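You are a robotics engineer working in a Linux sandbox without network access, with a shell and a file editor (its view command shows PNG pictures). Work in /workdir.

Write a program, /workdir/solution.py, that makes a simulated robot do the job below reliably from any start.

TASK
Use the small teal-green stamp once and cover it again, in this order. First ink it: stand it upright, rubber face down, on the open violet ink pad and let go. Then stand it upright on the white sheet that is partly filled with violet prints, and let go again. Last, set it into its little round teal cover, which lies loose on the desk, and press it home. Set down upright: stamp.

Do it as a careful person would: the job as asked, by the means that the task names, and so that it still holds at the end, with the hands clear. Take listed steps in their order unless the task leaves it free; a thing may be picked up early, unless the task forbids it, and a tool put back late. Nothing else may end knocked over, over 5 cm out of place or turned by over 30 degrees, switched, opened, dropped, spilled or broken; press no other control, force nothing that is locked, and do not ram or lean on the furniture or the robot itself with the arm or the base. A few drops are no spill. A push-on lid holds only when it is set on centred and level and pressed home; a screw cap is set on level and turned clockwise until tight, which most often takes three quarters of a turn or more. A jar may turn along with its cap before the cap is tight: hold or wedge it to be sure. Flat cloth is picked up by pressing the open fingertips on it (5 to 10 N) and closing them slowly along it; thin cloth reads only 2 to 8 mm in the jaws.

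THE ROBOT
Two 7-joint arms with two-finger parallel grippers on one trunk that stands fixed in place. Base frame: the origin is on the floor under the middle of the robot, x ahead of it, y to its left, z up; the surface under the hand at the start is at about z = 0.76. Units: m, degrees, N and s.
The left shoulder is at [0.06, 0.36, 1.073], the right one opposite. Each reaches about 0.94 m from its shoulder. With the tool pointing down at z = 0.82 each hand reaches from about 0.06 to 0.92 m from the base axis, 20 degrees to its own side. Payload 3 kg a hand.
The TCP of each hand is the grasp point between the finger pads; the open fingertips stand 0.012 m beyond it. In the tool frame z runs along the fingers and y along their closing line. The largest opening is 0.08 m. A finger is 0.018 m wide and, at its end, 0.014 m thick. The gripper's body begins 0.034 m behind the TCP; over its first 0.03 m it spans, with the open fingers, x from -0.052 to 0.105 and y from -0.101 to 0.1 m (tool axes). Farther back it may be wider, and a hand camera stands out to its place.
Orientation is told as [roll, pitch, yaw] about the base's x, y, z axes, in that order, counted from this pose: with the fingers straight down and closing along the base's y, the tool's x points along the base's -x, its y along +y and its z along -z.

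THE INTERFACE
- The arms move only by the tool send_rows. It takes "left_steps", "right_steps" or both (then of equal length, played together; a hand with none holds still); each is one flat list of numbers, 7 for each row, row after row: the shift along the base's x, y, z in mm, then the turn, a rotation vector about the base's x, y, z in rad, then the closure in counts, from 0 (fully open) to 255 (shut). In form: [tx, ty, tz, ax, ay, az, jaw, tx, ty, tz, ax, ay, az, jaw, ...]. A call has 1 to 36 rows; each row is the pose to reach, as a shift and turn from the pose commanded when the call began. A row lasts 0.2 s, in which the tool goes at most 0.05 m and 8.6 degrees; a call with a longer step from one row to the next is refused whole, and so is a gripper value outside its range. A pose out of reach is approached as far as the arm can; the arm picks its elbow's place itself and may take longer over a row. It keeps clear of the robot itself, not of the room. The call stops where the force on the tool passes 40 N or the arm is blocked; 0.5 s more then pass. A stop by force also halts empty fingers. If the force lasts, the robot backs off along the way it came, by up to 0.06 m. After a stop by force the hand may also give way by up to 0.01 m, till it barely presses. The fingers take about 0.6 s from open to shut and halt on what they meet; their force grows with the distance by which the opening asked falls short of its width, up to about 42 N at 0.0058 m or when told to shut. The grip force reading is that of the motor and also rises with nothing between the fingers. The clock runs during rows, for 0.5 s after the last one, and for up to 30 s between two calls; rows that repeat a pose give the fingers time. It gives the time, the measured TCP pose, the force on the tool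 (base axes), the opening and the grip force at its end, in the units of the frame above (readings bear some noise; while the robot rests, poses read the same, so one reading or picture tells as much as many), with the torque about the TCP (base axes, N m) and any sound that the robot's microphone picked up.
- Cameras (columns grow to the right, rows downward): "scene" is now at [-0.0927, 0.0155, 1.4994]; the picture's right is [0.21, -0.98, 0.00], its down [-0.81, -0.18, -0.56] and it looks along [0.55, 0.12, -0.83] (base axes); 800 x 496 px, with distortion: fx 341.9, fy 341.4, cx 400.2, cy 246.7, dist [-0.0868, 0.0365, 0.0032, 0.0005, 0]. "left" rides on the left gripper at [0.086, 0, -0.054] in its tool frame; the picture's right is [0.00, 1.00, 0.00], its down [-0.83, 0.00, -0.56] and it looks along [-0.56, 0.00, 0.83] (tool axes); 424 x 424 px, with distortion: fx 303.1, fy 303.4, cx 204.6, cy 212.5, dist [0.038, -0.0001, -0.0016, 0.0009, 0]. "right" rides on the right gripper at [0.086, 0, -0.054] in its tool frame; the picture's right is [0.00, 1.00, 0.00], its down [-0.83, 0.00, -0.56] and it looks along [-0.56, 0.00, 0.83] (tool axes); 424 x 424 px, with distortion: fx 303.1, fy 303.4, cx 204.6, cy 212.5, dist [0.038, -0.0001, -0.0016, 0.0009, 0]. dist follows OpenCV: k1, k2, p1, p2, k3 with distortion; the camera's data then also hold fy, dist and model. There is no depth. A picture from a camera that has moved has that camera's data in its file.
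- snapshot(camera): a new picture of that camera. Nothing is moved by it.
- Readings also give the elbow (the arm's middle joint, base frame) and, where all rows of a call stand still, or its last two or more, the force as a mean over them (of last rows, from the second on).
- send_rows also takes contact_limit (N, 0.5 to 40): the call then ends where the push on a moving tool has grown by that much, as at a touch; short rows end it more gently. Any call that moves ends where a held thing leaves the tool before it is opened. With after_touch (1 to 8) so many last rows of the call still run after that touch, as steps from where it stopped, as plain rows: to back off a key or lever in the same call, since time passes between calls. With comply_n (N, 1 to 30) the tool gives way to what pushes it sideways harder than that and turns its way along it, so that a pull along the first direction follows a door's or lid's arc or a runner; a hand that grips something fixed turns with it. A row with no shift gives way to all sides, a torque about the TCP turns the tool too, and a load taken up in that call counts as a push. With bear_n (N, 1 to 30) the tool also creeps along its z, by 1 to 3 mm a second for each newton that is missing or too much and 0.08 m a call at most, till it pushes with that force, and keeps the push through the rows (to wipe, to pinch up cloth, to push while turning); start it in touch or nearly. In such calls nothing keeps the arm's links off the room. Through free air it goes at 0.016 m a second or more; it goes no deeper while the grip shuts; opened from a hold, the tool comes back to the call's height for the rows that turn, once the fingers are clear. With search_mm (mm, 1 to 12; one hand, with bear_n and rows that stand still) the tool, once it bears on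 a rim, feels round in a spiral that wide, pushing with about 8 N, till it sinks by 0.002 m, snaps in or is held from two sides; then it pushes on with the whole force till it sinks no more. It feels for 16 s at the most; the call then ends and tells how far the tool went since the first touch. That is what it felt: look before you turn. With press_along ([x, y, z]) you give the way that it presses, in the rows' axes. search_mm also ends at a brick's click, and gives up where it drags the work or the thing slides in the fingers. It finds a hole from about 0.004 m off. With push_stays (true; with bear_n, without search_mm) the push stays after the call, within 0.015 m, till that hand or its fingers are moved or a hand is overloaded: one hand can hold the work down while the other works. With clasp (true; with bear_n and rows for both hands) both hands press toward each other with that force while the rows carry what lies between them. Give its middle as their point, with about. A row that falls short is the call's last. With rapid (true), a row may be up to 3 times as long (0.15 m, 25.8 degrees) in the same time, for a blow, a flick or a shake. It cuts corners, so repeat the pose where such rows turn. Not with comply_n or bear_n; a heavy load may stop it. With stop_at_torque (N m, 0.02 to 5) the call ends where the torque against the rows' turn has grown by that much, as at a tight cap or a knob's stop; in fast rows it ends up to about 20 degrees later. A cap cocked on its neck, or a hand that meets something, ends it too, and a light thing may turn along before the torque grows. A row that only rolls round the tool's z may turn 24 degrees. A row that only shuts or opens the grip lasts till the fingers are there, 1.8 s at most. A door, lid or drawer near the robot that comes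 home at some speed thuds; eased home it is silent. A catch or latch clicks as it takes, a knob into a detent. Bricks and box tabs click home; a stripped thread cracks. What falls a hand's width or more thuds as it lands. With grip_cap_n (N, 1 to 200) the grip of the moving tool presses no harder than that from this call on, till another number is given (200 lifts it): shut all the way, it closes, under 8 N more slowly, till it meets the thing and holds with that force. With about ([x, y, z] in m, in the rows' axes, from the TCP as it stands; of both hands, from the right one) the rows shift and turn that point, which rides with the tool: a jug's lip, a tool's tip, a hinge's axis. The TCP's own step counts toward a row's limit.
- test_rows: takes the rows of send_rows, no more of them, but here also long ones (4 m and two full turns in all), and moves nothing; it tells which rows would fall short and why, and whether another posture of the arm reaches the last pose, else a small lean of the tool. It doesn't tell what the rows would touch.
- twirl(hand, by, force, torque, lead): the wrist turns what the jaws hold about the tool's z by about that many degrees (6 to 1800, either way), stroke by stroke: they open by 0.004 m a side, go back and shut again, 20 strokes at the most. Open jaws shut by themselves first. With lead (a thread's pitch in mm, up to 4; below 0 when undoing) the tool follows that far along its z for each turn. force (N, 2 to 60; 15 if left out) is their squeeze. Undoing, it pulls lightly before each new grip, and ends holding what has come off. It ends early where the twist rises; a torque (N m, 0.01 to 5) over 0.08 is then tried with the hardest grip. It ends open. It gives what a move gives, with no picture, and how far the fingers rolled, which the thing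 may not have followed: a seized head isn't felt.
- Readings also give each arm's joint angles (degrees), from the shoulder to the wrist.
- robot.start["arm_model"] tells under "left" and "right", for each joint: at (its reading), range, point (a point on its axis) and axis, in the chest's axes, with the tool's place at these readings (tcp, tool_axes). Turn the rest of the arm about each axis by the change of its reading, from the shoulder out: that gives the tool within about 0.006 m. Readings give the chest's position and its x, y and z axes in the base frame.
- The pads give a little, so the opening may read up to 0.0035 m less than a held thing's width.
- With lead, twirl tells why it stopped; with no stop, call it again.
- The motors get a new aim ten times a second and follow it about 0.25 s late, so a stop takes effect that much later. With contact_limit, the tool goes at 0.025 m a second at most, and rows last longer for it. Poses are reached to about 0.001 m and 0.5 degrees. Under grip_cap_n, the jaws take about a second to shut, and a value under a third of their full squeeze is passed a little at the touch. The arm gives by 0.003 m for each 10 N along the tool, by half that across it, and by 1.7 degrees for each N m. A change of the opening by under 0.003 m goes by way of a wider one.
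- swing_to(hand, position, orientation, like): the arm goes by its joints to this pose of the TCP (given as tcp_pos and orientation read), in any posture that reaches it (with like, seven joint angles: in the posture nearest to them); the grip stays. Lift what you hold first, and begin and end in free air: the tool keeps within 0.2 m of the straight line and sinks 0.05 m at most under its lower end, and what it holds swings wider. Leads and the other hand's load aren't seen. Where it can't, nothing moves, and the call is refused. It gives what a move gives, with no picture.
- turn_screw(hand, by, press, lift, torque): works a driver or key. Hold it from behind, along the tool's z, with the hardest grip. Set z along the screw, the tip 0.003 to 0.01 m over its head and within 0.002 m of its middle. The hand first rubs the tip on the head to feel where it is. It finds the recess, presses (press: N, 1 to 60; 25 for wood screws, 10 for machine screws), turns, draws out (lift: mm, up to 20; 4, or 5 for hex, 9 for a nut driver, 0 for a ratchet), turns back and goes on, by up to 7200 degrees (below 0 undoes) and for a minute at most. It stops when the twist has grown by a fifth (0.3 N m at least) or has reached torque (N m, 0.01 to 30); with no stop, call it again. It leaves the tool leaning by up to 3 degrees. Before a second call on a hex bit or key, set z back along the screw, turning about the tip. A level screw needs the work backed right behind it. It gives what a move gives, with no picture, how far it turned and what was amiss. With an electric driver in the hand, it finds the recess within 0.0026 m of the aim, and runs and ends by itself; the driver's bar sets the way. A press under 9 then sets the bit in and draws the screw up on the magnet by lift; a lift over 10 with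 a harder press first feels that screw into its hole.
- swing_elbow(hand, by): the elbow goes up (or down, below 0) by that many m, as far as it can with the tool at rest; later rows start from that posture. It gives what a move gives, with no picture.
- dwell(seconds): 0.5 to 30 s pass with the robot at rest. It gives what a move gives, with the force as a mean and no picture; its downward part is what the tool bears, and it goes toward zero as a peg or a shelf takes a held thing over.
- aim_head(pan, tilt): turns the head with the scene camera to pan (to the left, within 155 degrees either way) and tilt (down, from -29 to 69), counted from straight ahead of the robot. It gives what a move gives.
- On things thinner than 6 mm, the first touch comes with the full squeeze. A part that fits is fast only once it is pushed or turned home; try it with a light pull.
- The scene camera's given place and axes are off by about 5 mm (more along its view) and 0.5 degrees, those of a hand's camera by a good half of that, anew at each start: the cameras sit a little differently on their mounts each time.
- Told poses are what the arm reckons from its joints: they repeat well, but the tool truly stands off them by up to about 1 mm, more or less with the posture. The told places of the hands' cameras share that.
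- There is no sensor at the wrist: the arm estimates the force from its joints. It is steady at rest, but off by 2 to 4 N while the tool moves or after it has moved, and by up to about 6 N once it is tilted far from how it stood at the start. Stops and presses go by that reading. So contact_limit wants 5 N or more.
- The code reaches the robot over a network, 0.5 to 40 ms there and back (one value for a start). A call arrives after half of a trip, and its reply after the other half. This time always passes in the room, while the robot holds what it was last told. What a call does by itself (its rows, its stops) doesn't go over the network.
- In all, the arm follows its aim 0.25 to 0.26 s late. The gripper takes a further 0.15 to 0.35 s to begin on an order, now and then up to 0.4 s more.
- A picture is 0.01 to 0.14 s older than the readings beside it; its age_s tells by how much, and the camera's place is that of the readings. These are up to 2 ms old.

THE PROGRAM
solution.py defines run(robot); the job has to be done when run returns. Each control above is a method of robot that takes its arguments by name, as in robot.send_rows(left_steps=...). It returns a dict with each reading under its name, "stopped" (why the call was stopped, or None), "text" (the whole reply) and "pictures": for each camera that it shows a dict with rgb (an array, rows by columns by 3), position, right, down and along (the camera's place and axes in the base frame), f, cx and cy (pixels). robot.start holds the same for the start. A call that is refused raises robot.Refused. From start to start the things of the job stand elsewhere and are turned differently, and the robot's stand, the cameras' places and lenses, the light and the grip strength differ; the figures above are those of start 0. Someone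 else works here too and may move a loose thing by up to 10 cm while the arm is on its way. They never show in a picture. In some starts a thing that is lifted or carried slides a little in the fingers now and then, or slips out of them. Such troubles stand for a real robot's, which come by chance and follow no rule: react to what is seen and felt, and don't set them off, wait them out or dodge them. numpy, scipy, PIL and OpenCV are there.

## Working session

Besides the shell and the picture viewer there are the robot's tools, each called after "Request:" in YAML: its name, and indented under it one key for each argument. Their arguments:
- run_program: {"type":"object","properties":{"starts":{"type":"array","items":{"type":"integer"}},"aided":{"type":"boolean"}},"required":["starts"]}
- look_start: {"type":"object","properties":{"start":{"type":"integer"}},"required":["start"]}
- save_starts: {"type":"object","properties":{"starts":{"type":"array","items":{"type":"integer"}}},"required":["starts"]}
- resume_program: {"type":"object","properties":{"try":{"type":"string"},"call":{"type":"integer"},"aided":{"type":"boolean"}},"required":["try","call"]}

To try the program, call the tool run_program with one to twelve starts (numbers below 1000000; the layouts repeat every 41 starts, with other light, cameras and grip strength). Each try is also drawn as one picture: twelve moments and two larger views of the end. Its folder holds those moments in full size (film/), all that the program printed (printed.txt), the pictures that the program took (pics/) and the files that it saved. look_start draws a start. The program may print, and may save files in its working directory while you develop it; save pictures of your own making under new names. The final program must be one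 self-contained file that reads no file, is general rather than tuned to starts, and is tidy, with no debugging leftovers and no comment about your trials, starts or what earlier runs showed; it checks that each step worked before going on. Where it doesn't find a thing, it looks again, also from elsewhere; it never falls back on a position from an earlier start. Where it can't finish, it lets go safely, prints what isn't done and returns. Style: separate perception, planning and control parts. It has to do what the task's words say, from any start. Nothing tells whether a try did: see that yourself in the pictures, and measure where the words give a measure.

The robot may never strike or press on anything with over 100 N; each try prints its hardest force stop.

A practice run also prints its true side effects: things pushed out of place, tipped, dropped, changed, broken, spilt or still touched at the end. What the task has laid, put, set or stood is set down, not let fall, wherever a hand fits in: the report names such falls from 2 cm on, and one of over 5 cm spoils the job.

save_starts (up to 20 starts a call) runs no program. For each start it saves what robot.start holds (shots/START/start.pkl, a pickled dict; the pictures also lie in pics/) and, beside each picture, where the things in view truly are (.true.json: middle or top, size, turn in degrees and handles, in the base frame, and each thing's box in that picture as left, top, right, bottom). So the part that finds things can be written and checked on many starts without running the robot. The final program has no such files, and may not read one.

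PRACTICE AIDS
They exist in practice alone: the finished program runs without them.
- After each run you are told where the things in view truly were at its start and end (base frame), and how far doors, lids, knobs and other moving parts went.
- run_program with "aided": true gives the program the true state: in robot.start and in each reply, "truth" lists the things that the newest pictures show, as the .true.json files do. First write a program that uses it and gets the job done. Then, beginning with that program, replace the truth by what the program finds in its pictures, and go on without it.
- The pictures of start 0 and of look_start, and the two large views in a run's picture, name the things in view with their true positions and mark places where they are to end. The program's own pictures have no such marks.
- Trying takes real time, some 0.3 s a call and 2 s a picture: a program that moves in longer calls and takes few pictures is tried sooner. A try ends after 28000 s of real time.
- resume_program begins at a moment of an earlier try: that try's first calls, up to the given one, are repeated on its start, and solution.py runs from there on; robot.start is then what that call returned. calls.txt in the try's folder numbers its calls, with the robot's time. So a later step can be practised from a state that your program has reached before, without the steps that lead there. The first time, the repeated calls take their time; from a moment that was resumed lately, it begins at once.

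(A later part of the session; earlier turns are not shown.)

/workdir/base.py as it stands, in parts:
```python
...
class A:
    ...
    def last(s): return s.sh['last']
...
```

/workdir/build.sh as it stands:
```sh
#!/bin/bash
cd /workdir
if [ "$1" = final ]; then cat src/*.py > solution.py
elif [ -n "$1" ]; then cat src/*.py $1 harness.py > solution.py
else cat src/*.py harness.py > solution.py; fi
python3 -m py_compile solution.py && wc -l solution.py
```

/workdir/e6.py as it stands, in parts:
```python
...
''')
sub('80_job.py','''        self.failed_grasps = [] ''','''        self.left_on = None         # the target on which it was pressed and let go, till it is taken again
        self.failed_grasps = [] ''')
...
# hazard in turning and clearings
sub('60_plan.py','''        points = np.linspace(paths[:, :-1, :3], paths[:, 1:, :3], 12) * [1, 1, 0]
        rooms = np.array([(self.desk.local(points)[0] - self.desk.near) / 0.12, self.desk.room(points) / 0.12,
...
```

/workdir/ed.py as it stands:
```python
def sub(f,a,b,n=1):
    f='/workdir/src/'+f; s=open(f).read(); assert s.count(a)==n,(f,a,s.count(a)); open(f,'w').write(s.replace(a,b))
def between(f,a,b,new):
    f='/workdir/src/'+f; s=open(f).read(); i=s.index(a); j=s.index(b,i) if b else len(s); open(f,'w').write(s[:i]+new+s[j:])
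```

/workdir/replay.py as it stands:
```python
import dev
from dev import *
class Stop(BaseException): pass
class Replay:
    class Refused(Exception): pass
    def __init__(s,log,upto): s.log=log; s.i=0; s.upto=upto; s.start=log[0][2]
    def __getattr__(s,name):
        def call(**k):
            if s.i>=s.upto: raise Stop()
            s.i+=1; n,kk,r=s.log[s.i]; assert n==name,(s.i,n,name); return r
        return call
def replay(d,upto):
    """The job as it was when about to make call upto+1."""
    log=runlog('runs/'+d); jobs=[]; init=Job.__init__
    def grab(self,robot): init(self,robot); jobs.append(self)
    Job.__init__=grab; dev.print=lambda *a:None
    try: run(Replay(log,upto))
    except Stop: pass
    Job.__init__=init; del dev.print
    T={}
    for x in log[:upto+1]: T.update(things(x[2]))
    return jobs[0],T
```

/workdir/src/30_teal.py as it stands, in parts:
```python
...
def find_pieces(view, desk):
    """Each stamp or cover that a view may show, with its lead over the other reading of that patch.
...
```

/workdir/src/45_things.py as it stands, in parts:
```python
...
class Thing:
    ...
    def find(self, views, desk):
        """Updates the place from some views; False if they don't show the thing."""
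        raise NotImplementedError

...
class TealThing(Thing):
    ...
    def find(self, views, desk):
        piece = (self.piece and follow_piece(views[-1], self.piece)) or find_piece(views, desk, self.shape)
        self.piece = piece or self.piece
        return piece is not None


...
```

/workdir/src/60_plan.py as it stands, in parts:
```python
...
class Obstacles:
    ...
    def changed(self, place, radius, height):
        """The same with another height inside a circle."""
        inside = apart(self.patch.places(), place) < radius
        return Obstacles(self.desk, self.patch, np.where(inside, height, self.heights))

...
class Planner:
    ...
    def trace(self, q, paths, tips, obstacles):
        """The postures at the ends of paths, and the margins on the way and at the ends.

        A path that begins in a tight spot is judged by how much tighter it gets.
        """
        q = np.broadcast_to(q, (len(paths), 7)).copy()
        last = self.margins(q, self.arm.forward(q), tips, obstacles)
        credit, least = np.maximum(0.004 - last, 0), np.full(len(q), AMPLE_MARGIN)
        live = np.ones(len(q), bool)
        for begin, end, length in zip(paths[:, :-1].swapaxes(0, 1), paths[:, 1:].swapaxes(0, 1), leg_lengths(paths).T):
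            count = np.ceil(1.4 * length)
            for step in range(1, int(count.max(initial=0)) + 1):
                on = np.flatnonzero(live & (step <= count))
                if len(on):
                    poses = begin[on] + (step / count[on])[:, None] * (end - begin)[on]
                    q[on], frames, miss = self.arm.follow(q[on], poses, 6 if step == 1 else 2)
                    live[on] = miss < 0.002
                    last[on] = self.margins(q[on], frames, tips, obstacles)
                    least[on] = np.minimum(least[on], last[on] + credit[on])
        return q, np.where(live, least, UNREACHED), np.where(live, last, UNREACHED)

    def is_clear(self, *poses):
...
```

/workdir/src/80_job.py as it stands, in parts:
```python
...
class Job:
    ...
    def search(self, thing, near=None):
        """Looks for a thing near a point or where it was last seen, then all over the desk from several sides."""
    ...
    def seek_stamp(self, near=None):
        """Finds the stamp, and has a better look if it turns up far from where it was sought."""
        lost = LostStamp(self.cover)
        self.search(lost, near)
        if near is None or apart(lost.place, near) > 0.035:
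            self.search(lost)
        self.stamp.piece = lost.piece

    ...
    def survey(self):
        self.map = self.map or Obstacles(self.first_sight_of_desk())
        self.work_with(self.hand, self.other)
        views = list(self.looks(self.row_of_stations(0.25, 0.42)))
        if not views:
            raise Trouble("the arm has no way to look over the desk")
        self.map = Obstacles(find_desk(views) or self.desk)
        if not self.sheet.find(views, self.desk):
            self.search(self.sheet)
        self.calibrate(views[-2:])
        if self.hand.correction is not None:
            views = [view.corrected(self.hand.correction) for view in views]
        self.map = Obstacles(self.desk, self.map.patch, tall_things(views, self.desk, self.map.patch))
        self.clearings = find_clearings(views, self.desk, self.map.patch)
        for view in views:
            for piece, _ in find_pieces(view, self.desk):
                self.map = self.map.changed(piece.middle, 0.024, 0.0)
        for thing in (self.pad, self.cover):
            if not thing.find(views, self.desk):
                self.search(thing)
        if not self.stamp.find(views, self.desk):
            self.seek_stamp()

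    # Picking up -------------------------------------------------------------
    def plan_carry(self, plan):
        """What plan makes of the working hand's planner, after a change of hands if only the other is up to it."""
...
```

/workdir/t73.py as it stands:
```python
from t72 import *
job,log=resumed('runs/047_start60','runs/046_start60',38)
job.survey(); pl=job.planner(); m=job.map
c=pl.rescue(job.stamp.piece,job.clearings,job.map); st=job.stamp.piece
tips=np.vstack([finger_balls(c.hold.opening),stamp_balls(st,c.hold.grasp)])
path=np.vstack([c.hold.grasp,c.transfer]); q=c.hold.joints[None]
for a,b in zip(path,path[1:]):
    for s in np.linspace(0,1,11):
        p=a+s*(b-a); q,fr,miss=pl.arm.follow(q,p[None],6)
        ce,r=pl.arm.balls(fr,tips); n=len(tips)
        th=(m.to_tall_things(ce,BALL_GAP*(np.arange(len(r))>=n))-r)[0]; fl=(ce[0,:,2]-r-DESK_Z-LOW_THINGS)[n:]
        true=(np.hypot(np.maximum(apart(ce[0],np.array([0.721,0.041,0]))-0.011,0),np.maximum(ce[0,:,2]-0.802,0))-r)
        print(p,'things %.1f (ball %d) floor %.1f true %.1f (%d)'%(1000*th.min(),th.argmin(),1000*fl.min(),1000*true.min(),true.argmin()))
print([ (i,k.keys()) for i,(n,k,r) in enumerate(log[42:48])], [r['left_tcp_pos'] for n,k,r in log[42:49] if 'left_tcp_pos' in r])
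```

```bash
cd /workdir && grep -l "rescue\|\.carry(" t*.py; head -5 plan_after.txt; python3 - <<'EOF'
from ed import *
sub('60_plan.py','''        A path that begins in a tight spot is judged by how much tighter it gets.
''','''        A path that begins in a tight spot is judged by how much tighter it gets, till it is out of it.
''')
sub('60_plan.py','''                    least[on] = np.minimum(least[on], last[on] + credit[on])
''','''                    least[on] = np.minimum(least[on], last[on] + credit[on])
                    credit[on] = np.clip(0.004 - last[on], 0, credit[on])
''')
sub('80_job.py','''        for view in views:
            for piece, _ in find_pieces(view, self.desk):
                self.map = self.map.changed(piece.middle, 0.024, 0.0)
        for thing in (self.pad, self.cover):
            if not thing.find(views, self.desk):
                self.search(thing)
        if not self.stamp.find(views, self.desk):
            self.seek_stamp()
''','''        for thing in (self.pad, self.cover):
            if not thing.find(views, self.desk):
                self.search(thing)
        if not self.stamp.find(views, self.desk):
            self.seek_stamp()
        for piece in [self.stamp.piece] + [piece for view in views for piece, _ in find_pieces(view, self.desk)]:
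            self.map = self.map.changed(piece.middle, 0.024, 0.0)
''')
EOF
python3 t73.py | awk 'NR%2==1' | cut -c1-140
```

```text
t21.py
t33.py
t4.py
t45.py
t56.py
t72.py
t73.py
0  (-12 12 40) (-21 12 40) (-29 12 40) (-36 12 40) (-42 0 40) 0.3s | p0 y75>75 z0.81 m31 32 c32 0.5s | p0 y75>60 z0.81 m40 40 c17 0.5s | p0 y60>60 z0.81 m40 40 c8 0.4s 
1  (-11 12 31) (-20 12 40) (-27 12 40) (-34 0 40) (-40 0 40) 0.3s | p0 y-45>-45 z0.81 m40 40 c14 0.4s | p-18 y-45>-45 z0.81 m40 40 c27 0.9s | p-18 y-45>-15 z0.81 m40 40 c30 0.7s 
2  (-3 24 26) (-13 24 40) (-22 24 40) (-30 12 40) (-37 12 40) 0.4s | p0 y-45>-45 z0.81 m40 40 c22 0.4s | p0 y-45>-45 z0.81 m40 40 c12 0.4s | p0 y-45>105 z0.81 m40 39 c20 0.5s 
3  (52 24 29) (38 24 40) (24 24 40) (13 24 40) (4 24 40) 0.5s | p0 y120>105 z0.81 m38 38 c27 0.5s | p0 y105>75 z0.81 m40 40 c8 0.6s | p0 y75>45 z0.81 m40 40 c9 0.5s 
4  (-7 12 40) (-15 12 40) (-23 12 40) (-29 0 40) (-35 0 40) 0.3s | p0 y-60>-60 z0.81 m40 40 c15 0.4s | p-18 y-60>-60 z0.81 m40 40 c34 0.9s | p32 y-180>-195 z0.81 m39 38 c62 0.8s 
[  0.802  -0.05    0.779 101.522  32.      0.   ] things 33.3 (ball 34) floor 13.1 true 39.6 (42)
[  0.802  -0.05    0.788 101.522  32.      0.   ] things 38.5 (ball 42) floor 22.5 true 44.3 (42)
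[  0.802  -0.05    0.797 101.522  32.      0.   ] things 42.2 (ball 41) floor 31.9 true 46.9 (41)
[  0.802  -0.05    0.807 101.522  32.      0.   ] things 43.6 (ball 41) floor 41.3 true 48.7 (41)
[  0.802  -0.05    0.816 101.522  32.      0.   ] things 46.8 (ball 41) floor 50.7 true 52.1 (41)
[  0.802  -0.05    0.826 101.522  32.      0.   ] things 51.4 (ball 41) floor 60.1 true 56.8 (41)
[ 0.794 -0.038  0.826 95.646 31.715  0.   ] things 46.4 (ball 41) floor 60.4 true 51.1 (41)
[ 0.778 -0.014  0.826 83.894 31.144  0.   ] things 37.8 (ball 14) floor 61.1 true 41.0 (13)
[ 0.762  0.01   0.826 72.142 30.573  0.   ] things 21.4 (ball 1) floor 61.8 true 17.6 (1)
[ 0.747  0.035  0.826 60.39  30.002  0.   ] things 7.1 (ball 1) floor 62.5 true 10.1 (1)
[ 0.731  0.059  0.826 48.638 29.431  0.   ] things 12.2 (ball 5) floor 63.2 true 8.0 (5)
[ 0.723  0.071  0.826 42.762 29.146  0.   ] things 10.4 (ball 0) floor 63.5 true 12.2 (0)
[ 0.707  0.096  0.826 31.01  28.575  0.   ] things 19.6 (ball 0) floor 64.2 true 19.5 (0)
[ 0.691  0.12   0.826 19.258 28.004  0.   ] things 35.8 (ball 0) floor 64.9 true 42.5 (0)
[ 0.675  0.144  0.826  7.506 27.434  0.   ] things 40.5 (ball 6) floor 65.5 true 43.5 (6)
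[ 0.659  0.169  0.826 -4.247 26.863  0.   ] things 46.6 (ball 6) floor 66.2 true 53.2 (6)
[  0.643   0.193   0.826 -15.999  26.292   0.   ] things 58.8 (ball 6) floor 66.9 true 83.9 (6)
```

```bash
cd /workdir && for f in t21.py t33.py t45.py t56.py; do echo "== $f"; cat $f; done; cat t4.py | head -30
```

```text
== t21.py
from t4 import *
rng=np.random.default_rng(int(sys.argv[1])); res=[]; cs=[]
for s in map(int,sys.argv[2:]):
    d,T,desk,ob,arm,q,pose=setup(s); _,_,_,_,rarm,rq,rpose=setup(s,'right')
    foot=lambda n:np.array([*T[n]['centre'][:2],.76])
    G=ob.patch.places()[::6,::6].reshape(-1,3); G=G[desk.holds(G,0.06)&(desk.local(G)[0]<desk.near+0.3)&(desk.local(G)[1]>desk.wall-0.85)]
    for n,t in T.items():
        if n==ST or 'size' not in t or max(t['size'])>0.4: continue
        G=G[apart(G,np.array(t['centre']))>0.035+0.5*max(t['size'][:2])]
    P=Planner(arm,q,pose,0.05,ob); go(P,P.route_to_rest(-0.14)); go(P,P.route_to_view(desk.place(desk.near+0.25,desk.wall-0.5),0.42)); q0,p0=P.joints,P.pose
    R=Planner(rarm,rq,rpose,0.05,ob); go(R,R.route_to_rest(0.14))
    pts=[foot(ST),foot(PA),foot(SH)-0.075*heading(desk.turn+15),foot(CO)]; out=''
    for k in range(6):
        i=k%3; m=pts[i]+rng.random()*(pts[i+1]-pts[i])+0.035*heading(rng.random()*360)
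        if not desk.holds(m,0.015) or ob.to_tall_things(m)<0.02: continue
        st=lying(Piece(STAMP,m,UP),m,rng.random()*360)
        P.joints,P.pose=q0,p0; P.obstacles=ob; r=P.route_to_view(m,0.26,32,60)
        if r is not None: go(P,r)
        P.obstacles=R.obstacles=ob.changed(m,0.014,0.026); t0=time.time()
        for h,f in (('L',lambda:P.rescue(st,G,ob)),('R',lambda:R.rescue(st,G,ob))):
            c=f()
            if c: break
        if c and abs(c.transfer[-1,4]-c.transfer[0,4])<1: h=h.lower()
        if c and h in 'LR': cs.append((c.cost,apart(c.goal,m),time.time()-t0))
        res.append(h if c else 'N')
        if h!='L': out+=' | %s'%('NONE(%.2f w%.2f t%.2f)'%(apart(m,arm.shoulder),desk.wall-desk.local(m)[1],ob.to_tall_things(m)) if c is None else '%s%d c%d d%.2f %.0fs'%(h,c.hold.grasp[4],c.cost,apart(c.goal,m),time.time()-t0))
    if out: print(s,out,flush=True)
print({k:res.count(k) for k in 'LlRrN'})

print('{cost, dist, time}',np.percentile(cs,[10,50,90,100],axis=0).T)
== t33.py
import sys
from dev import *
def state(d,call,hand='left'):
    S=[s for s in calibrated('runs/'+d) if s[0]=='left'][:5]; views=[s[1] for s in S]
    desk=find_desk(views); patch=Obstacles(desk).patch; ob=Obstacles(desk,patch,tall_things(views,desk,patch))
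    for view in views:
        for piece,_ in find_pieces(view,desk): ob=ob.changed(piece.middle,0.024,0.0)
    log=pickle.load(open('runs/'+d+'/log.pkl','rb')); r=log[call][2]; st=log[0][2]; T={}
    for x in log[:call+1]: T.update(things(x[2]))
    arm=Arm(st['arm_model'][hand],st['chest position'],st['chest axes']); o=r[hand+'_orientation']
    return desk,ob,T,Planner(arm,np.radians(r[hand+'_joint angles']),np.array([*r[hand+'_tcp_pos'],o[2],o[1],o[0]]),0.08,ob)
if __name__=='__main__':
    desk,ob,T,P=state('030_start52',20)
    print(desk,true_desk(T)); foot=np.array(T[ST]['centre'])-0.02*UP
    print(P.route_to_rest(0.14),P.route_to_rest(-0.14))
    goals=make_poses(P.arm.shoulder+[0.36,0,0.03]+np.outer(0.14-np.arange(0,.36,.07),[0,1,0]),0.0)
    for w in P.ways(goals): print(P.trace(P.joints,w,P.fingers,ob)[1])
    print(P.arm.follow(P.joints[None],P.pose[None])[2],P.arm.follow(P.joints[None],P.pose[None],0)[2])
    print(P.carry(foot,np.array(T[PA]['centre'])+0.006*UP,ob))
== t45.py
from t4 import *
import dev
rng=np.random.default_rng(int(sys.argv[1])); res=[]
for s in map(int,sys.argv[2:]):
    d,T,desk,ob,arm,q,pose=setup(s); _,_,_,_,rarm,rq,rpose=setup(s,'right')
    foot=lambda n:np.array([*T[n]['centre'][:2],.772 if n==PA else .76])
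    P=Planner(arm,q,pose,0.05,ob); go(P,P.route_to_rest(-0.14)); go(P,P.route_to_view(desk.place(desk.near+0.25,desk.wall-0.5),0.42)); q0,p0=P.joints,P.pose
    R=Planner(rarm,rq,rpose,0.05,ob); go(R,R.route_to_rest(0.14)); out=''
    sheet=foot(SH)-0.075*heading(desk.turn+15)
    for k in range(8):
        n=(ST,CO)[k%2]; m=foot(n)+(0.04+0.06*rng.random())*heading(rng.random()*360)
        if not desk.holds(m,0.025) or ob.to_tall_things(m)<0.025: continue
        a,b=(m,foot(PA)) if n==ST else (sheet,m)
        P.joints,P.pose=q0,p0; P.obstacles=ob; r=P.route_to_view(a,0.26,32,60)
        if r is not None: go(P,r)
        P.obstacles=R.obstacles=ob.changed(a,0.014,0.04)
        c=P.carry(a,b,ob) or R.carry(a,b,ob); h='ok'
        if not c:
            h='N'
            for p in (55,-32,-40):
                if P.carrying(a,b,p,ob) or R.carrying(a,b,p,ob): h=str(p); break
            out+=' | %s %s(r%.2f w%.3f t%.3f)'%(n[:5],h,min(apart(m,arm.shoulder),apart(m,rarm.shoulder)),desk.room(m),ob.to_tall_things(m))
        res.append(h)
    if out: print(s,out,flush=True)
print({k:res.count(k) for k in set(res)})
== t56.py
from replay import *
log=runlog('runs/038_start107'); n=[i for i,(a,k,r) in enumerate(log) if a=='snapshot'][8]
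job,T=replay('038_start107',n); h=job.hand
def vw(n):
    p=json.load(open(f'runs/037_start107/pics/{n}_left.json')); p['rgb']=cv2.imread(f'runs/037_start107/pics/{n}_left.png')[...,::-1].copy()
    v=View.of(p); tool=v.axes@h.camera_axes.T; tcp=v.position-tool@h.camera_place
    y,pi,r=Rotation.from_matrix(tool@TOOL_DOWN).as_euler('ZYX',degrees=True)
    return v.corrected(h.correction).without([tcp+c@tool.T for c in finger_solids(0.04)]),make_poses(tcp,y,pi,r)
lost=LostStamp(job.cover); print(lost.find([vw('109')[0],vw('112')[0]],job.desk)); s=lost.piece
print(s.foot,s.axis,s.tilt,bearing(s.axis))
for k in ('101','104','114','126','129'): print(k,vw(k)[1])
job.stamp.piece=s; M=job.map
r,c=np.round(M.patch.index(np.array([0.65,-0.01,0]))).astype(int); print((1000*M.heights[r-9:r+12,c-7:c+7]).round().astype(int)); print(M.patch.place(r-9,c-7))
pl=job.planner()
for facing,pitch,_ in RIGHTING_GRASPS:
    for hold in pl.holds(s,facing,[pitch],M):
        cen,rad=pl.arm.balls(pl.arm.forward(hold.joints[None]),finger_balls(hold.opening)); cen=cen[0]
        pk=np.array([0.638,-0.015]); d=np.hypot(np.maximum(np.linalg.norm(cen[:,:2]-pk,axis=1)-0.008,0),np.maximum(cen[:,2]-0.8015,0))-rad
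        m=M.to_tall_things(cen)-rad
        print(facing,hold.grasp,round(hold.cost),'true gap',(1000*d.min()).round(1),d.argmin(),'map gap',(1000*m.min()).round(1),m.argmin())
pickle.dump(vars(s),open('s107.pkl','wb'))
import time; t=time.time()
c=pl.rescue(s,job.clearings,M); print(c and (c.hold.grasp,c.transfer[-1],c.goal,c.cost),time.time()-t)
from dev import *
import time,sys
def setup(s,hand='left'):
    d=load(s); T=truth(s)
    t,n,f,w=true_desk(T); desk=Desk(t,n,f,w)
    ob=Obstacles(desk)
    m=np.array(T['half stamped sheet']['centre'])
    for a,l in ((0.015,0.126),(0.048,0.132)): ob=ob.changed(m+a*heading(t)+l*heading(t+90),0.016,0.045)
    arm=Arm(d['arm_model'][hand],d['chest position'],d['chest axes'])
    o=d[hand+'_orientation']
    return d,T,desk,ob,arm,np.radians(d[hand+'_joint angles']),np.array([*d[hand+'_tcp_pos'],o[2],o[1],o[0]])
def go(P,path,tips=None):
    q,least,_=P.trace(P.joints,path[None],P.fingers,P.obstacles)
    P.joints,P.pose=q[0],path[-1]; return least[0]
np.set_printoptions(precision=3,suppress=True,linewidth=200)
if __name__=='__main__':
  for s in map(int,sys.argv[1:]):
    d,T,desk,ob,arm,q,pose=setup(s)
    foot=lambda n:np.array([*T[n]['centre'][:2],T[n].get('foot_top_z',[.76,.76])[1 if 'pad' in n else 0]])
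    st=foot('teal smile stamp')
    P=Planner(arm,q,pose,0.08,ob.changed(st,0.014,0.04)); t0=time.time(); out=''
    for k in range(5):
        r=P.route_to_view(desk.place(desk.near+0.25,desk.wall-0.18-0.11*k),0.42)
        out+=' none' if r is None else ' (%d %d %d)'%(r[-1,3],r[-1,4],1000*go(P,r))
    print(s,out,'%.1fs'%(time.time()-t0),end=' ')
    for n in ('violet ink pad','half stamped sheet','cover of the teal stamp'):
        t0=time.time(); P.obstacles=ob.changed(st,0.014,st[2]-.72)
        c=P.carry(st,foot(n),ob)
        if c is None: print('| NONE',end=' '); continue
        m=go(P,c.hold.approach); P.obstacles=ob; P.fingers=finger_balls(0.02); m2=go(P,np.vstack([P.pose[None],c.transfer,shifted(c.transfer[-1],0.03*UP)[None]])); P.fingers=finger_balls(0.05)
```

```bash
cd /workdir && (timeout 550 python3 t21.py 1 $(seq 0 19) > o1.txt 2>&1 &) ; timeout 550 python3 t4.py $(seq 0 40) > plan_after2.txt 2>&1; grep -c NONE plan_after.txt plan_after2.txt; grep NONE plan_after2.txt | cut -c1-220; sleep 60; tail -25 o1.txt | cut -c1-200
```

```text
plan_after.txt:2
plan_after2.txt:1
26  (-7 12 40) (-16 12 40) (-24 12 40) (-31 12 40) (-37 0 40) 0.3s | p0 y-75>-75 z0.82 m40 40 c13 0.6s | p0 y-75>-75 z0.82 m40 40 c8 0.6s | NONE 
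0  | l32 c138 d0.10 6s
1  | l18 c72 d0.02 3s | l0 c94 d0.02 3s
2  | l0 c61 d0.15 3s | l0 c81 d0.16 3s
3  | l32 c198 d0.02 4s | l32 c180 d0.18 5s
4  | l0 c67 d0.02 3s | NONE(0.89 w0.41 t0.11) | l0 c103 d0.24 4s | l0 c49 d0.02 3s
5  | l0 c64 d0.02 2s
6  | l0 c78 d0.02 3s | l0 c67 d0.02 3s
7  | l0 c78 d0.13 4s | l0 c231 d0.29 8s
8  | l0 c175 d0.27 3s | l0 c73 d0.02 3s | l-18 c183 d0.25 3s
9  | l32 c118 d0.19 2s | l0 c72 d0.02 2s
10  | l0 c148 d0.18 3s | l0 c218 d0.23 5s | l18 c166 d0.13 4s
11  | l0 c61 d0.02 4s | R-22 c167 d0.18 2s | l0 c109 d0.02 3s | r18 c75 d0.12 5s
12  | l32 c107 d0.02 4s | l0 c68 d0.02 4s | l0 c96 d0.12 4s
13  | l0 c95 d0.02 3s | l0 c81 d0.29 3s | l18 c76 d0.02 3s | l0 c55 d0.02 4s
14  | l0 c124 d0.27 4s
```

```bash
cd /workdir && sleep 100; tail -7 o1.txt | cut -c1-200; cp -r src src_bak7; ./build.sh
```

```text
16  | l0 c131 d0.02 5s | l0 c72 d0.11 4s | l0 c193 d0.28 11s
17  | l0 c58 d0.02 3s
18  | l0 c75 d0.02 4s | l-18 c73 d0.13 5s | l0 c66 d0.02 3s
{'L': 74, 'l': 40, 'R': 1, 'r': 1, 'N': 1}
{cost, dist, time} [[142.607 166.708 194.195 310.041]
 [  0.      0.      0.112   0.429]
 [  0.404   0.573   0.844   2.083]]
2053 solution.py
```

Request:
run_program:
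  starts: [148,149,150,151,152,153,154,155,156,157,158,159]
  aided: true

```text
start 148: the program ran to its end; ended at 188 s after 97 calls; force stops 0; side effects: none; picture: runs/048_start148/film.png
truly, at the start (base frame, m): teal smile stamp middle [0.807, 0.259, 0.78], turned -81.0 degrees; violet ink pad middle [0.691, 0.101, 0.766], turned 129.0 degrees; half stamped sheet middle [0.623, -0.141, 0.76], its own corners [[0.463, -0.055, 0.76], [0.489, -0.264, 0.76], [0.784, -0.227, 0.76], [0.758, -0.019, 0.761]], 100% lying open; cover of the teal stamp middle [0.571, 0.26, 0.763], turned 50.0 degrees; pink wink stamp middle [0.638, -0.015, 0.782], turned -50.0 degrees; cream heart stamp middle [0.671, -0.009, 0.782], turned -100.0 degrees; cover of the pink stamp middle [0.638, -0.015, 0.763], turned -50.0 degrees; cover of the cream stamp middle [0.671, -0.009, 0.763], turned -100.0 degrees; lid of the violet ink pad middle [0.7, 0.25, 0.766], turned -90.0 degrees
truly, at the end (base frame, m): teal smile stamp middle [0.571, 0.26, 0.782], turned -94.0 degrees; violet ink pad middle [0.691, 0.101, 0.766], turned 130.0 degrees; half stamped sheet middle [0.621, -0.14, 0.76], its own corners [[0.463, -0.051, 0.76], [0.485, -0.26, 0.76], [0.78, -0.229, 0.76], [0.758, -0.02, 0.761]], 100% lying open; cover of the teal stamp middle [0.571, 0.26, 0.763], turned 50.0 degrees; lid of the red ink pad middle [0.54, -0.68, 0.77], turned -86.0 degrees; red ink pad middle [0.54, -0.678, 0.766], turned -86.0 degrees; lid of the violet ink pad middle [0.7, 0.25, 0.766], turned -90.0 degrees
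65 Trying to cover the stamp: the left arm was stopped in row 17 (left hand): the held thing left the tool; the commanded pose is now the measured one.
97 calls, pictures 30, cpu 23

start 149: the program ran to its end; ended at 178 s after 88 calls; force stops 0; side effects: none; picture: runs/048_start149/film.png
truly, at the start (base frame, m): teal smile stamp middle [0.624, 0.191, 0.78], turned 104.0 degrees; violet ink pad middle [0.582, 0.056, 0.766], turned 157.0 degrees; half stamped sheet middle [0.673, -0.141, 0.76], its own corners [[0.513, -0.055, 0.76], [0.539, -0.264, 0.76], [0.834, -0.227, 0.76], [0.808, -0.019, 0.761]], 100% lying open; cover of the teal stamp middle [0.89, -0.133, 0.763], turned 140.0 degrees; lid of the violet ink pad middle [0.75, 0.25, 0.766], turned -90.0 degrees; pink wink stamp middle [0.688, -0.015, 0.782], turned -50.0 degrees; cream heart stamp middle [0.721, -0.009, 0.782], turned -100.0 degrees; cover of the pink stamp middle [0.688, -0.015, 0.763], turned -50.0 degrees; cover of the cream stamp middle [0.721, -0.009, 0.763], turned -100.0 degrees
truly, at the end (base frame, m): teal smile stamp middle [0.89, -0.132, 0.782], turned 89.0 degrees; violet ink pad middle [0.583, 0.055, 0.766], turned 157.0 degrees; half stamped sheet middle [0.671, -0.14, 0.76], its own corners [[0.51, -0.054, 0.76], [0.536, -0.263, 0.76], [0.831, -0.226, 0.76], [0.805, -0.017, 0.761]], 100% lying open; cover of the teal stamp middle [0.89, -0.132, 0.763], turned 140.0 degrees
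88 calls, pictures 28, cpu 29

start 150: the program ran to its end; ended at 154 s after 78 calls; force stops 0; side effects: none; picture: runs/048_start150/film.png
truly, at the start (base frame, m): teal smile stamp middle [0.58, 0.412, 0.78], turned -75.0 degrees; violet ink pad middle [0.538, 0.164, 0.766], turned -106.0 degrees; half stamped sheet middle [0.673, -0.091, 0.76], its own corners [[0.513, -0.005, 0.76], [0.539, -0.214, 0.76], [0.834, -0.177, 0.76], [0.808, 0.031, 0.761]], 100% lying open; cover of the teal stamp middle [0.683, 0.221, 0.763], turned -26.0 degrees; pink wink stamp middle [0.688, 0.035, 0.782], turned -50.0 degrees; cover of the pink stamp middle [0.688, 0.035, 0.763], turned -50.0 degrees; cream heart stamp middle [0.721, 0.041, 0.782], turned -100.0 degrees; cover of the cream stamp middle [0.721, 0.041, 0.763], turned -100.0 degrees; lid of the violet ink pad middle [0.75, 0.3, 0.766], turned -90.0 degrees
truly, at the end (base frame, m): teal smile stamp middle [0.684, 0.221, 0.782], turned -120.0 degrees; violet ink pad middle [0.538, 0.164, 0.766], turned -106.0 degrees; half stamped sheet middle [0.67, -0.09, 0.76], its own corners [[0.511, -0.002, 0.76], [0.533, -0.211, 0.76], [0.829, -0.178, 0.76], [0.806, 0.03, 0.761]], 100% lying open; cover of the teal stamp middle [0.684, 0.221, 0.763], turned -26.0 degrees; lid of the red ink pad middle [0.59, -0.63, 0.77], turned -86.0 degrees; red ink pad middle [0.59, -0.628, 0.766], turned -86.0 degrees; lid of the green ink pad middle [0.585, -0.75, 0.77], turned -93.0 degrees; green ink pad middle [0.585, -0.748, 0.766], turned -93.0 degrees
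78 calls, pictures 24, cpu 22

start 151: the program ran to its end; ended at 180 s after 91 calls; force stops 0; side effects: none; picture: runs/048_start151/film.png
truly, at the start (base frame, m): teal smile stamp middle [0.816, 0.191, 0.78], turned 161.0 degrees; violet ink pad middle [0.694, 0.074, 0.766], turned -158.0 degrees; half stamped sheet middle [0.723, -0.141, 0.76], its own corners [[0.563, -0.055, 0.76], [0.589, -0.264, 0.76], [0.884, -0.227, 0.76], [0.858, -0.019, 0.761]], 100% lying open; cover of the teal stamp middle [0.942, 0.246, 0.763], turned -97.0 degrees; pink wink stamp middle [0.738, -0.015, 0.782], turned -50.0 degrees; cover of the pink stamp middle [0.738, -0.015, 0.763], turned -50.0 degrees; cream heart stamp middle [0.771, -0.009, 0.782], turned -100.0 degrees; cover of the cream stamp middle [0.771, -0.009, 0.763], turned -100.0 degrees
truly, at the end (base frame, m): teal smile stamp middle [0.941, 0.245, 0.782], turned 131.0 degrees; violet ink pad middle [0.695, 0.073, 0.766], turned -158.0 degrees; half stamped sheet middle [0.735, -0.143, 0.76], its own corners [[0.573, -0.061, 0.76], [0.604, -0.268, 0.76], [0.897, -0.225, 0.76], [0.867, -0.018, 0.761]], 100% lying open; cover of the teal stamp middle [0.941, 0.245, 0.763], turned -98.0 degrees; lid of the red ink pad middle [0.64, -0.68, 0.77], turned -86.0 degrees; red ink pad middle [0.64, -0.678, 0.766], turned -86.0 degrees
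56 Trying to cover the stamp: neither arm has a way to move the stamp.
91 calls, pictures 28, cpu 28

start 152: the program ran to its end; ended at 143 s after 77 calls; force stops 0; side effects: none; picture: runs/048_start152/film.png
truly, at the start (base frame, m): teal smile stamp middle [0.661, 0.19, 0.78], turned 100.0 degrees; violet ink pad middle [0.665, 0.077, 0.766], turned -90.0 degrees; half stamped sheet middle [0.673, -0.141, 0.76], its own corners [[0.513, -0.055, 0.76], [0.539, -0.264, 0.76], [0.834, -0.227, 0.76], [0.808, -0.019, 0.761]], 100% lying open; cover of the teal stamp middle [0.547, 0.064, 0.763], turned -2.0 degrees; pink wink stamp middle [0.688, -0.015, 0.782], turned -50.0 degrees; cover of the pink stamp middle [0.688, -0.015, 0.763], turned -50.0 degrees; cream heart stamp middle [0.721, -0.009, 0.782], turned -100.0 degrees; cover of the cream stamp middle [0.721, -0.009, 0.763], turned -100.0 degrees; lid of the violet ink pad middle [0.75, 0.25, 0.766], turned -90.0 degrees
truly, at the end (base frame, m): teal smile stamp middle [0.547, 0.064, 0.782], turned 98.0 degrees; violet ink pad middle [0.666, 0.077, 0.766], turned -90.0 degrees; half stamped sheet middle [0.677, -0.141, 0.76], its own corners [[0.516, -0.057, 0.76], [0.543, -0.265, 0.76], [0.838, -0.226, 0.76], [0.81, -0.018, 0.761]], 100% lying open; cover of the teal stamp middle [0.547, 0.064, 0.763], turned -2.0 degrees; lid of the red ink pad middle [0.59, -0.68, 0.77], turned -86.0 degrees; red ink pad middle [0.59, -0.678, 0.766], turned -86.0 degrees
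77 calls, pictures 24, cpu 18

start 153: the program ran to its end; ended at 170 s after 89 calls; force stops 0; side effects: none; picture: runs/048_start153/film.png
truly, at the start (base frame, m): teal smile stamp middle [0.785, 0.161, 0.78], turned -132.0 degrees; violet ink pad middle [0.572, 0.257, 0.766], turned -44.0 degrees; half stamped sheet middle [0.673, -0.141, 0.76], its own corners [[0.513, -0.055, 0.76], [0.539, -0.264, 0.76], [0.834, -0.227, 0.76], [0.808, -0.019, 0.761]], 100% lying open; cover of the teal stamp middle [0.54, 0.067, 0.763], turned 73.0 degrees; pink wink stamp middle [0.688, -0.015, 0.782], turned -50.0 degrees; cream heart stamp middle [0.721, -0.009, 0.782], turned -100.0 degrees; cover of the pink stamp middle [0.688, -0.015, 0.763], turned -50.0 degrees; cover of the cream stamp middle [0.721, -0.009, 0.763], turned -100.0 degrees
truly, at the end (base frame, m): teal smile stamp middle [0.54, 0.066, 0.782], turned -132.0 degrees; violet ink pad middle [0.573, 0.256, 0.766], turned -44.0 degrees; half stamped sheet middle [0.671, -0.14, 0.76], its own corners [[0.51, -0.054, 0.76], [0.536, -0.262, 0.76], [0.831, -0.226, 0.76], [0.805, -0.018, 0.761]], 100% lying open; cover of the teal stamp middle [0.54, 0.066, 0.763], turned 73.0 degrees; lid of the red ink pad middle [0.59, -0.68, 0.77], turned -86.0 degrees; red ink pad middle [0.59, -0.678, 0.766], turned -86.0 degrees
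23 Trying to ink the stamp: the stamp is not where it was.
89 calls, pictures 29, cpu 24

start 154: the program ran to its end; ended at 161 s after 81 calls; force stops 0; side effects: none; picture: runs/048_start154/film.png
truly, at the start (base frame, m): teal smile stamp middle [0.667, 0.111, 0.78], turned -96.0 degrees; violet ink pad middle [0.546, 0.044, 0.766], turned 132.0 degrees; half stamped sheet middle [0.673, -0.191, 0.76], its own corners [[0.513, -0.105, 0.76], [0.539, -0.314, 0.76], [0.834, -0.277, 0.76], [0.808, -0.069, 0.761]], 100% lying open; cover of the teal stamp middle [0.858, 0.091, 0.763], turned -172.0 degrees; lid of the violet ink pad middle [0.75, 0.2, 0.766], turned -90.0 degrees; pink wink stamp middle [0.688, -0.065, 0.782], turned -50.0 degrees; cover of the pink stamp middle [0.688, -0.065, 0.763], turned -50.0 degrees; cream heart stamp middle [0.721, -0.059, 0.782], turned -100.0 degrees; cover of the cream stamp middle [0.721, -0.059, 0.763], turned -100.0 degrees
truly, at the end (base frame, m): teal smile stamp middle [0.858, 0.09, 0.782], turned -127.0 degrees; violet ink pad middle [0.546, 0.044, 0.766], turned 132.0 degrees; half stamped sheet middle [0.674, -0.19, 0.76], its own corners [[0.513, -0.105, 0.76], [0.54, -0.313, 0.76], [0.835, -0.275, 0.76], [0.808, -0.067, 0.761]], 100% lying open; cover of the teal stamp middle [0.858, 0.09, 0.763], turned -172.0 degrees; lid of the red ink pad middle [0.59, -0.73, 0.77], turned -86.0 degrees; red ink pad middle [0.59, -0.728, 0.766], turned -86.0 degrees
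81 calls, pictures 25, cpu 24

start 155: the program ran to its end; ended at 187 s after 97 calls; force stops 0; side effects: none; picture: runs/048_start155/film.png
truly, at the start (base frame, m): teal smile stamp middle [0.653, 0.326, 0.78], turned 19.0 degrees; violet ink pad middle [0.765, 0.124, 0.766], turned 58.0 degrees; half stamped sheet middle [0.723, -0.141, 0.76], its own corners [[0.563, -0.055, 0.76], [0.589, -0.264, 0.76], [0.884, -0.227, 0.76], [0.858, -0.019, 0.761]], 100% lying open; cover of the teal stamp middle [0.668, 0.16, 0.763], turned 26.0 degrees; pink wink stamp middle [0.738, -0.015, 0.782], turned -50.0 degrees; cover of the pink stamp middle [0.738, -0.015, 0.763], turned -50.0 degrees; cream heart stamp middle [0.771, -0.009, 0.782], turned -100.0 degrees; cover of the cream stamp middle [0.771, -0.009, 0.763], turned -100.0 degrees
truly, at the end (base frame, m): teal smile stamp middle [0.669, 0.16, 0.782], turned 6.0 degrees; violet ink pad middle [0.765, 0.124, 0.766], turned 58.0 degrees; half stamped sheet middle [0.717, -0.138, 0.76], its own corners [[0.559, -0.048, 0.76], [0.579, -0.257, 0.76], [0.875, -0.228, 0.76], [0.854, -0.019, 0.761]], 100% lying open; cover of the teal stamp middle [0.669, 0.16, 0.763], turned 26.0 degrees; lid of the red ink pad middle [0.64, -0.68, 0.77], turned -86.0 degrees; red ink pad middle [0.64, -0.678, 0.766], turned -86.0 degrees
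65 Trying to cover the stamp: the left arm was stopped in row 14 (left hand): the held thing left the tool; the commanded pose is now the measured one.
97 calls, pictures 30, cpu 21

start 156: the program ran to its end; ended at 191 s after 94 calls; force stops 0; side effects: none; picture: runs/048_start156/film.png
truly, at the start (base frame, m): teal smile stamp middle [0.863, 0.103, 0.78], turned 154.0 degrees; violet ink pad middle [0.719, 0.062, 0.766], turned 43.0 degrees; half stamped sheet middle [0.673, -0.191, 0.76], its own corners [[0.513, -0.105, 0.76], [0.539, -0.314, 0.76], [0.834, -0.277, 0.76], [0.808, -0.069, 0.761]], 100% lying open; cover of the teal stamp middle [0.792, -0.05, 0.763], turned -155.0 degrees; pink wink stamp middle [0.688, -0.065, 0.782], turned -50.0 degrees; cover of the pink stamp middle [0.688, -0.065, 0.763], turned -50.0 degrees; cream heart stamp middle [0.721, -0.059, 0.782], turned -100.0 degrees; cover of the cream stamp middle [0.721, -0.059, 0.763], turned -100.0 degrees; lid of the violet ink pad middle [0.75, 0.2, 0.766], turned -90.0 degrees
truly, at the end (base frame, m): teal smile stamp middle [0.792, -0.051, 0.782], turned 169.0 degrees; violet ink pad middle [0.719, 0.062, 0.766], turned 43.0 degrees; half stamped sheet middle [0.671, -0.189, 0.76], its own corners [[0.513, -0.1, 0.76], [0.535, -0.309, 0.76], [0.83, -0.278, 0.76], [0.808, -0.069, 0.761]], 100% lying open; cover of the teal stamp middle [0.792, -0.051, 0.763], turned -155.0 degrees; lid of the red ink pad middle [0.59, -0.73, 0.77], turned -86.0 degrees; red ink pad middle [0.59, -0.728, 0.766], turned -86.0 degrees
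24 Trying to ink the stamp: the stamp is not where it was.
94 calls, pictures 29, cpu 27

start 157: the program ran to its end; ended at 248 s after 118 calls; force stops 0; side effects: none; picture: runs/048_start157/film.png
truly, at the start (base frame, m): teal smile stamp middle [0.676, 0.138, 0.78], turned -37.0 degrees; violet ink pad middle [0.552, 0.227, 0.766], turned -168.0 degrees; half stamped sheet middle [0.673, -0.141, 0.76], its own corners [[0.513, -0.055, 0.76], [0.539, -0.264, 0.76], [0.834, -0.227, 0.76], [0.808, -0.019, 0.761]], 100% lying open; cover of the teal stamp middle [0.921, 0.165, 0.763], turned -15.0 degrees; pink wink stamp middle [0.688, -0.015, 0.782], turned -50.0 degrees; cover of the pink stamp middle [0.688, -0.015, 0.763], turned -50.0 degrees; cream heart stamp middle [0.721, -0.009, 0.782], turned -100.0 degrees; cover of the cream stamp middle [0.721, -0.009, 0.763], turned -100.0 degrees; lid of the violet ink pad middle [0.75, 0.25, 0.766], turned -90.0 degrees
truly, at the end (base frame, m): teal smile stamp middle [0.921, 0.166, 0.782], turned -71.0 degrees; violet ink pad middle [0.553, 0.227, 0.766], turned -168.0 degrees; half stamped sheet middle [0.673, -0.142, 0.76], its own corners [[0.513, -0.055, 0.76], [0.539, -0.264, 0.76], [0.833, -0.228, 0.76], [0.808, -0.019, 0.761]], 100% lying open; cover of the teal stamp middle [0.921, 0.166, 0.763], turned -15.0 degrees; lid of the red ink pad middle [0.59, -0.68, 0.77], turned -86.0 degrees; red ink pad middle [0.59, -0.678, 0.766], turned -86.0 degrees
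67 Trying to cover the stamp: the left arm was stopped in row 15 (left hand): the held thing left the tool; the commanded pose is now the measured one.
88 Trying to cover the stamp: the left arm was stopped in row 15 (left hand): the held thing left the tool; the commanded pose is now the measured one.
118 calls, pictures 34, cpu 28

start 158: the program ran to its end; ended at 155 s after 81 calls; force stops 0; side effects: none; picture: runs/048_start158/film.png
truly, at the start (base frame, m): teal smile stamp middle [0.654, 0.349, 0.78], turned 39.0 degrees; violet ink pad middle [0.615, 0.107, 0.766], turned -31.0 degrees; half stamped sheet middle [0.723, -0.141, 0.76], its own corners [[0.563, -0.055, 0.76], [0.589, -0.264, 0.76], [0.884, -0.227, 0.76], [0.858, -0.019, 0.761]], 100% lying open; cover of the teal stamp middle [0.711, 0.244, 0.763], turned -135.0 degrees; pink wink stamp middle [0.738, -0.015, 0.782], turned -50.0 degrees; cover of the pink stamp middle [0.738, -0.015, 0.763], turned -50.0 degrees; cream heart stamp middle [0.771, -0.009, 0.782], turned -100.0 degrees; cover of the cream stamp middle [0.771, -0.009, 0.763], turned -100.0 degrees; lid of the violet ink pad middle [0.8, 0.25, 0.766], turned -90.0 degrees
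truly, at the end (base frame, m): teal smile stamp middle [0.711, 0.243, 0.782], turned 10.0 degrees; violet ink pad middle [0.616, 0.107, 0.766], turned -31.0 degrees; half stamped sheet middle [0.714, -0.135, 0.76], its own corners [[0.557, -0.042, 0.76], [0.574, -0.252, 0.76], [0.87, -0.227, 0.76], [0.853, -0.018, 0.761]], 100% lying open; cover of the teal stamp middle [0.711, 0.243, 0.763], turned -135.0 degrees; lid of the red ink pad middle [0.64, -0.68, 0.77], turned -86.0 degrees; red ink pad middle [0.64, -0.678, 0.766], turned -86.0 degrees
81 calls, pictures 25, cpu 21

start 159: the program ran to its end; ended at 152 s after 78 calls; force stops 0; side effects: none; picture: runs/048_start159/film.png
truly, at the start (base frame, m): teal smile stamp middle [0.603, 0.311, 0.78], turned -51.0 degrees; violet ink pad middle [0.657, 0.055, 0.766], turned -168.0 degrees; half stamped sheet middle [0.723, -0.141, 0.76], its own corners [[0.563, -0.055, 0.76], [0.589, -0.264, 0.76], [0.884, -0.227, 0.76], [0.858, -0.019, 0.761]], 100% lying open; cover of the teal stamp middle [0.73, 0.181, 0.763], turned -12.0 degrees; pink wink stamp middle [0.738, -0.015, 0.782], turned -50.0 degrees; cover of the pink stamp middle [0.738, -0.015, 0.763], turned -50.0 degrees; cream heart stamp middle [0.771, -0.009, 0.782], turned -100.0 degrees; cover of the cream stamp middle [0.771, -0.009, 0.763], turned -100.0 degrees
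truly, at the end (base frame, m): teal smile stamp middle [0.731, 0.181, 0.782], turned -50.0 degrees; violet ink pad middle [0.658, 0.055, 0.766], turned -168.0 degrees; half stamped sheet middle [0.722, -0.143, 0.76], its own corners [[0.56, -0.059, 0.76], [0.589, -0.267, 0.76], [0.883, -0.227, 0.76], [0.855, -0.019, 0.761]], 100% lying open; cover of the teal stamp middle [0.731, 0.181, 0.763], turned -12.0 degrees; lid of the red ink pad middle [0.64, -0.68, 0.77], turned -86.0 degrees; red ink pad middle [0.64, -0.678, 0.766], turned -86.0 degrees
78 calls, pictures 24, cpu 21
```

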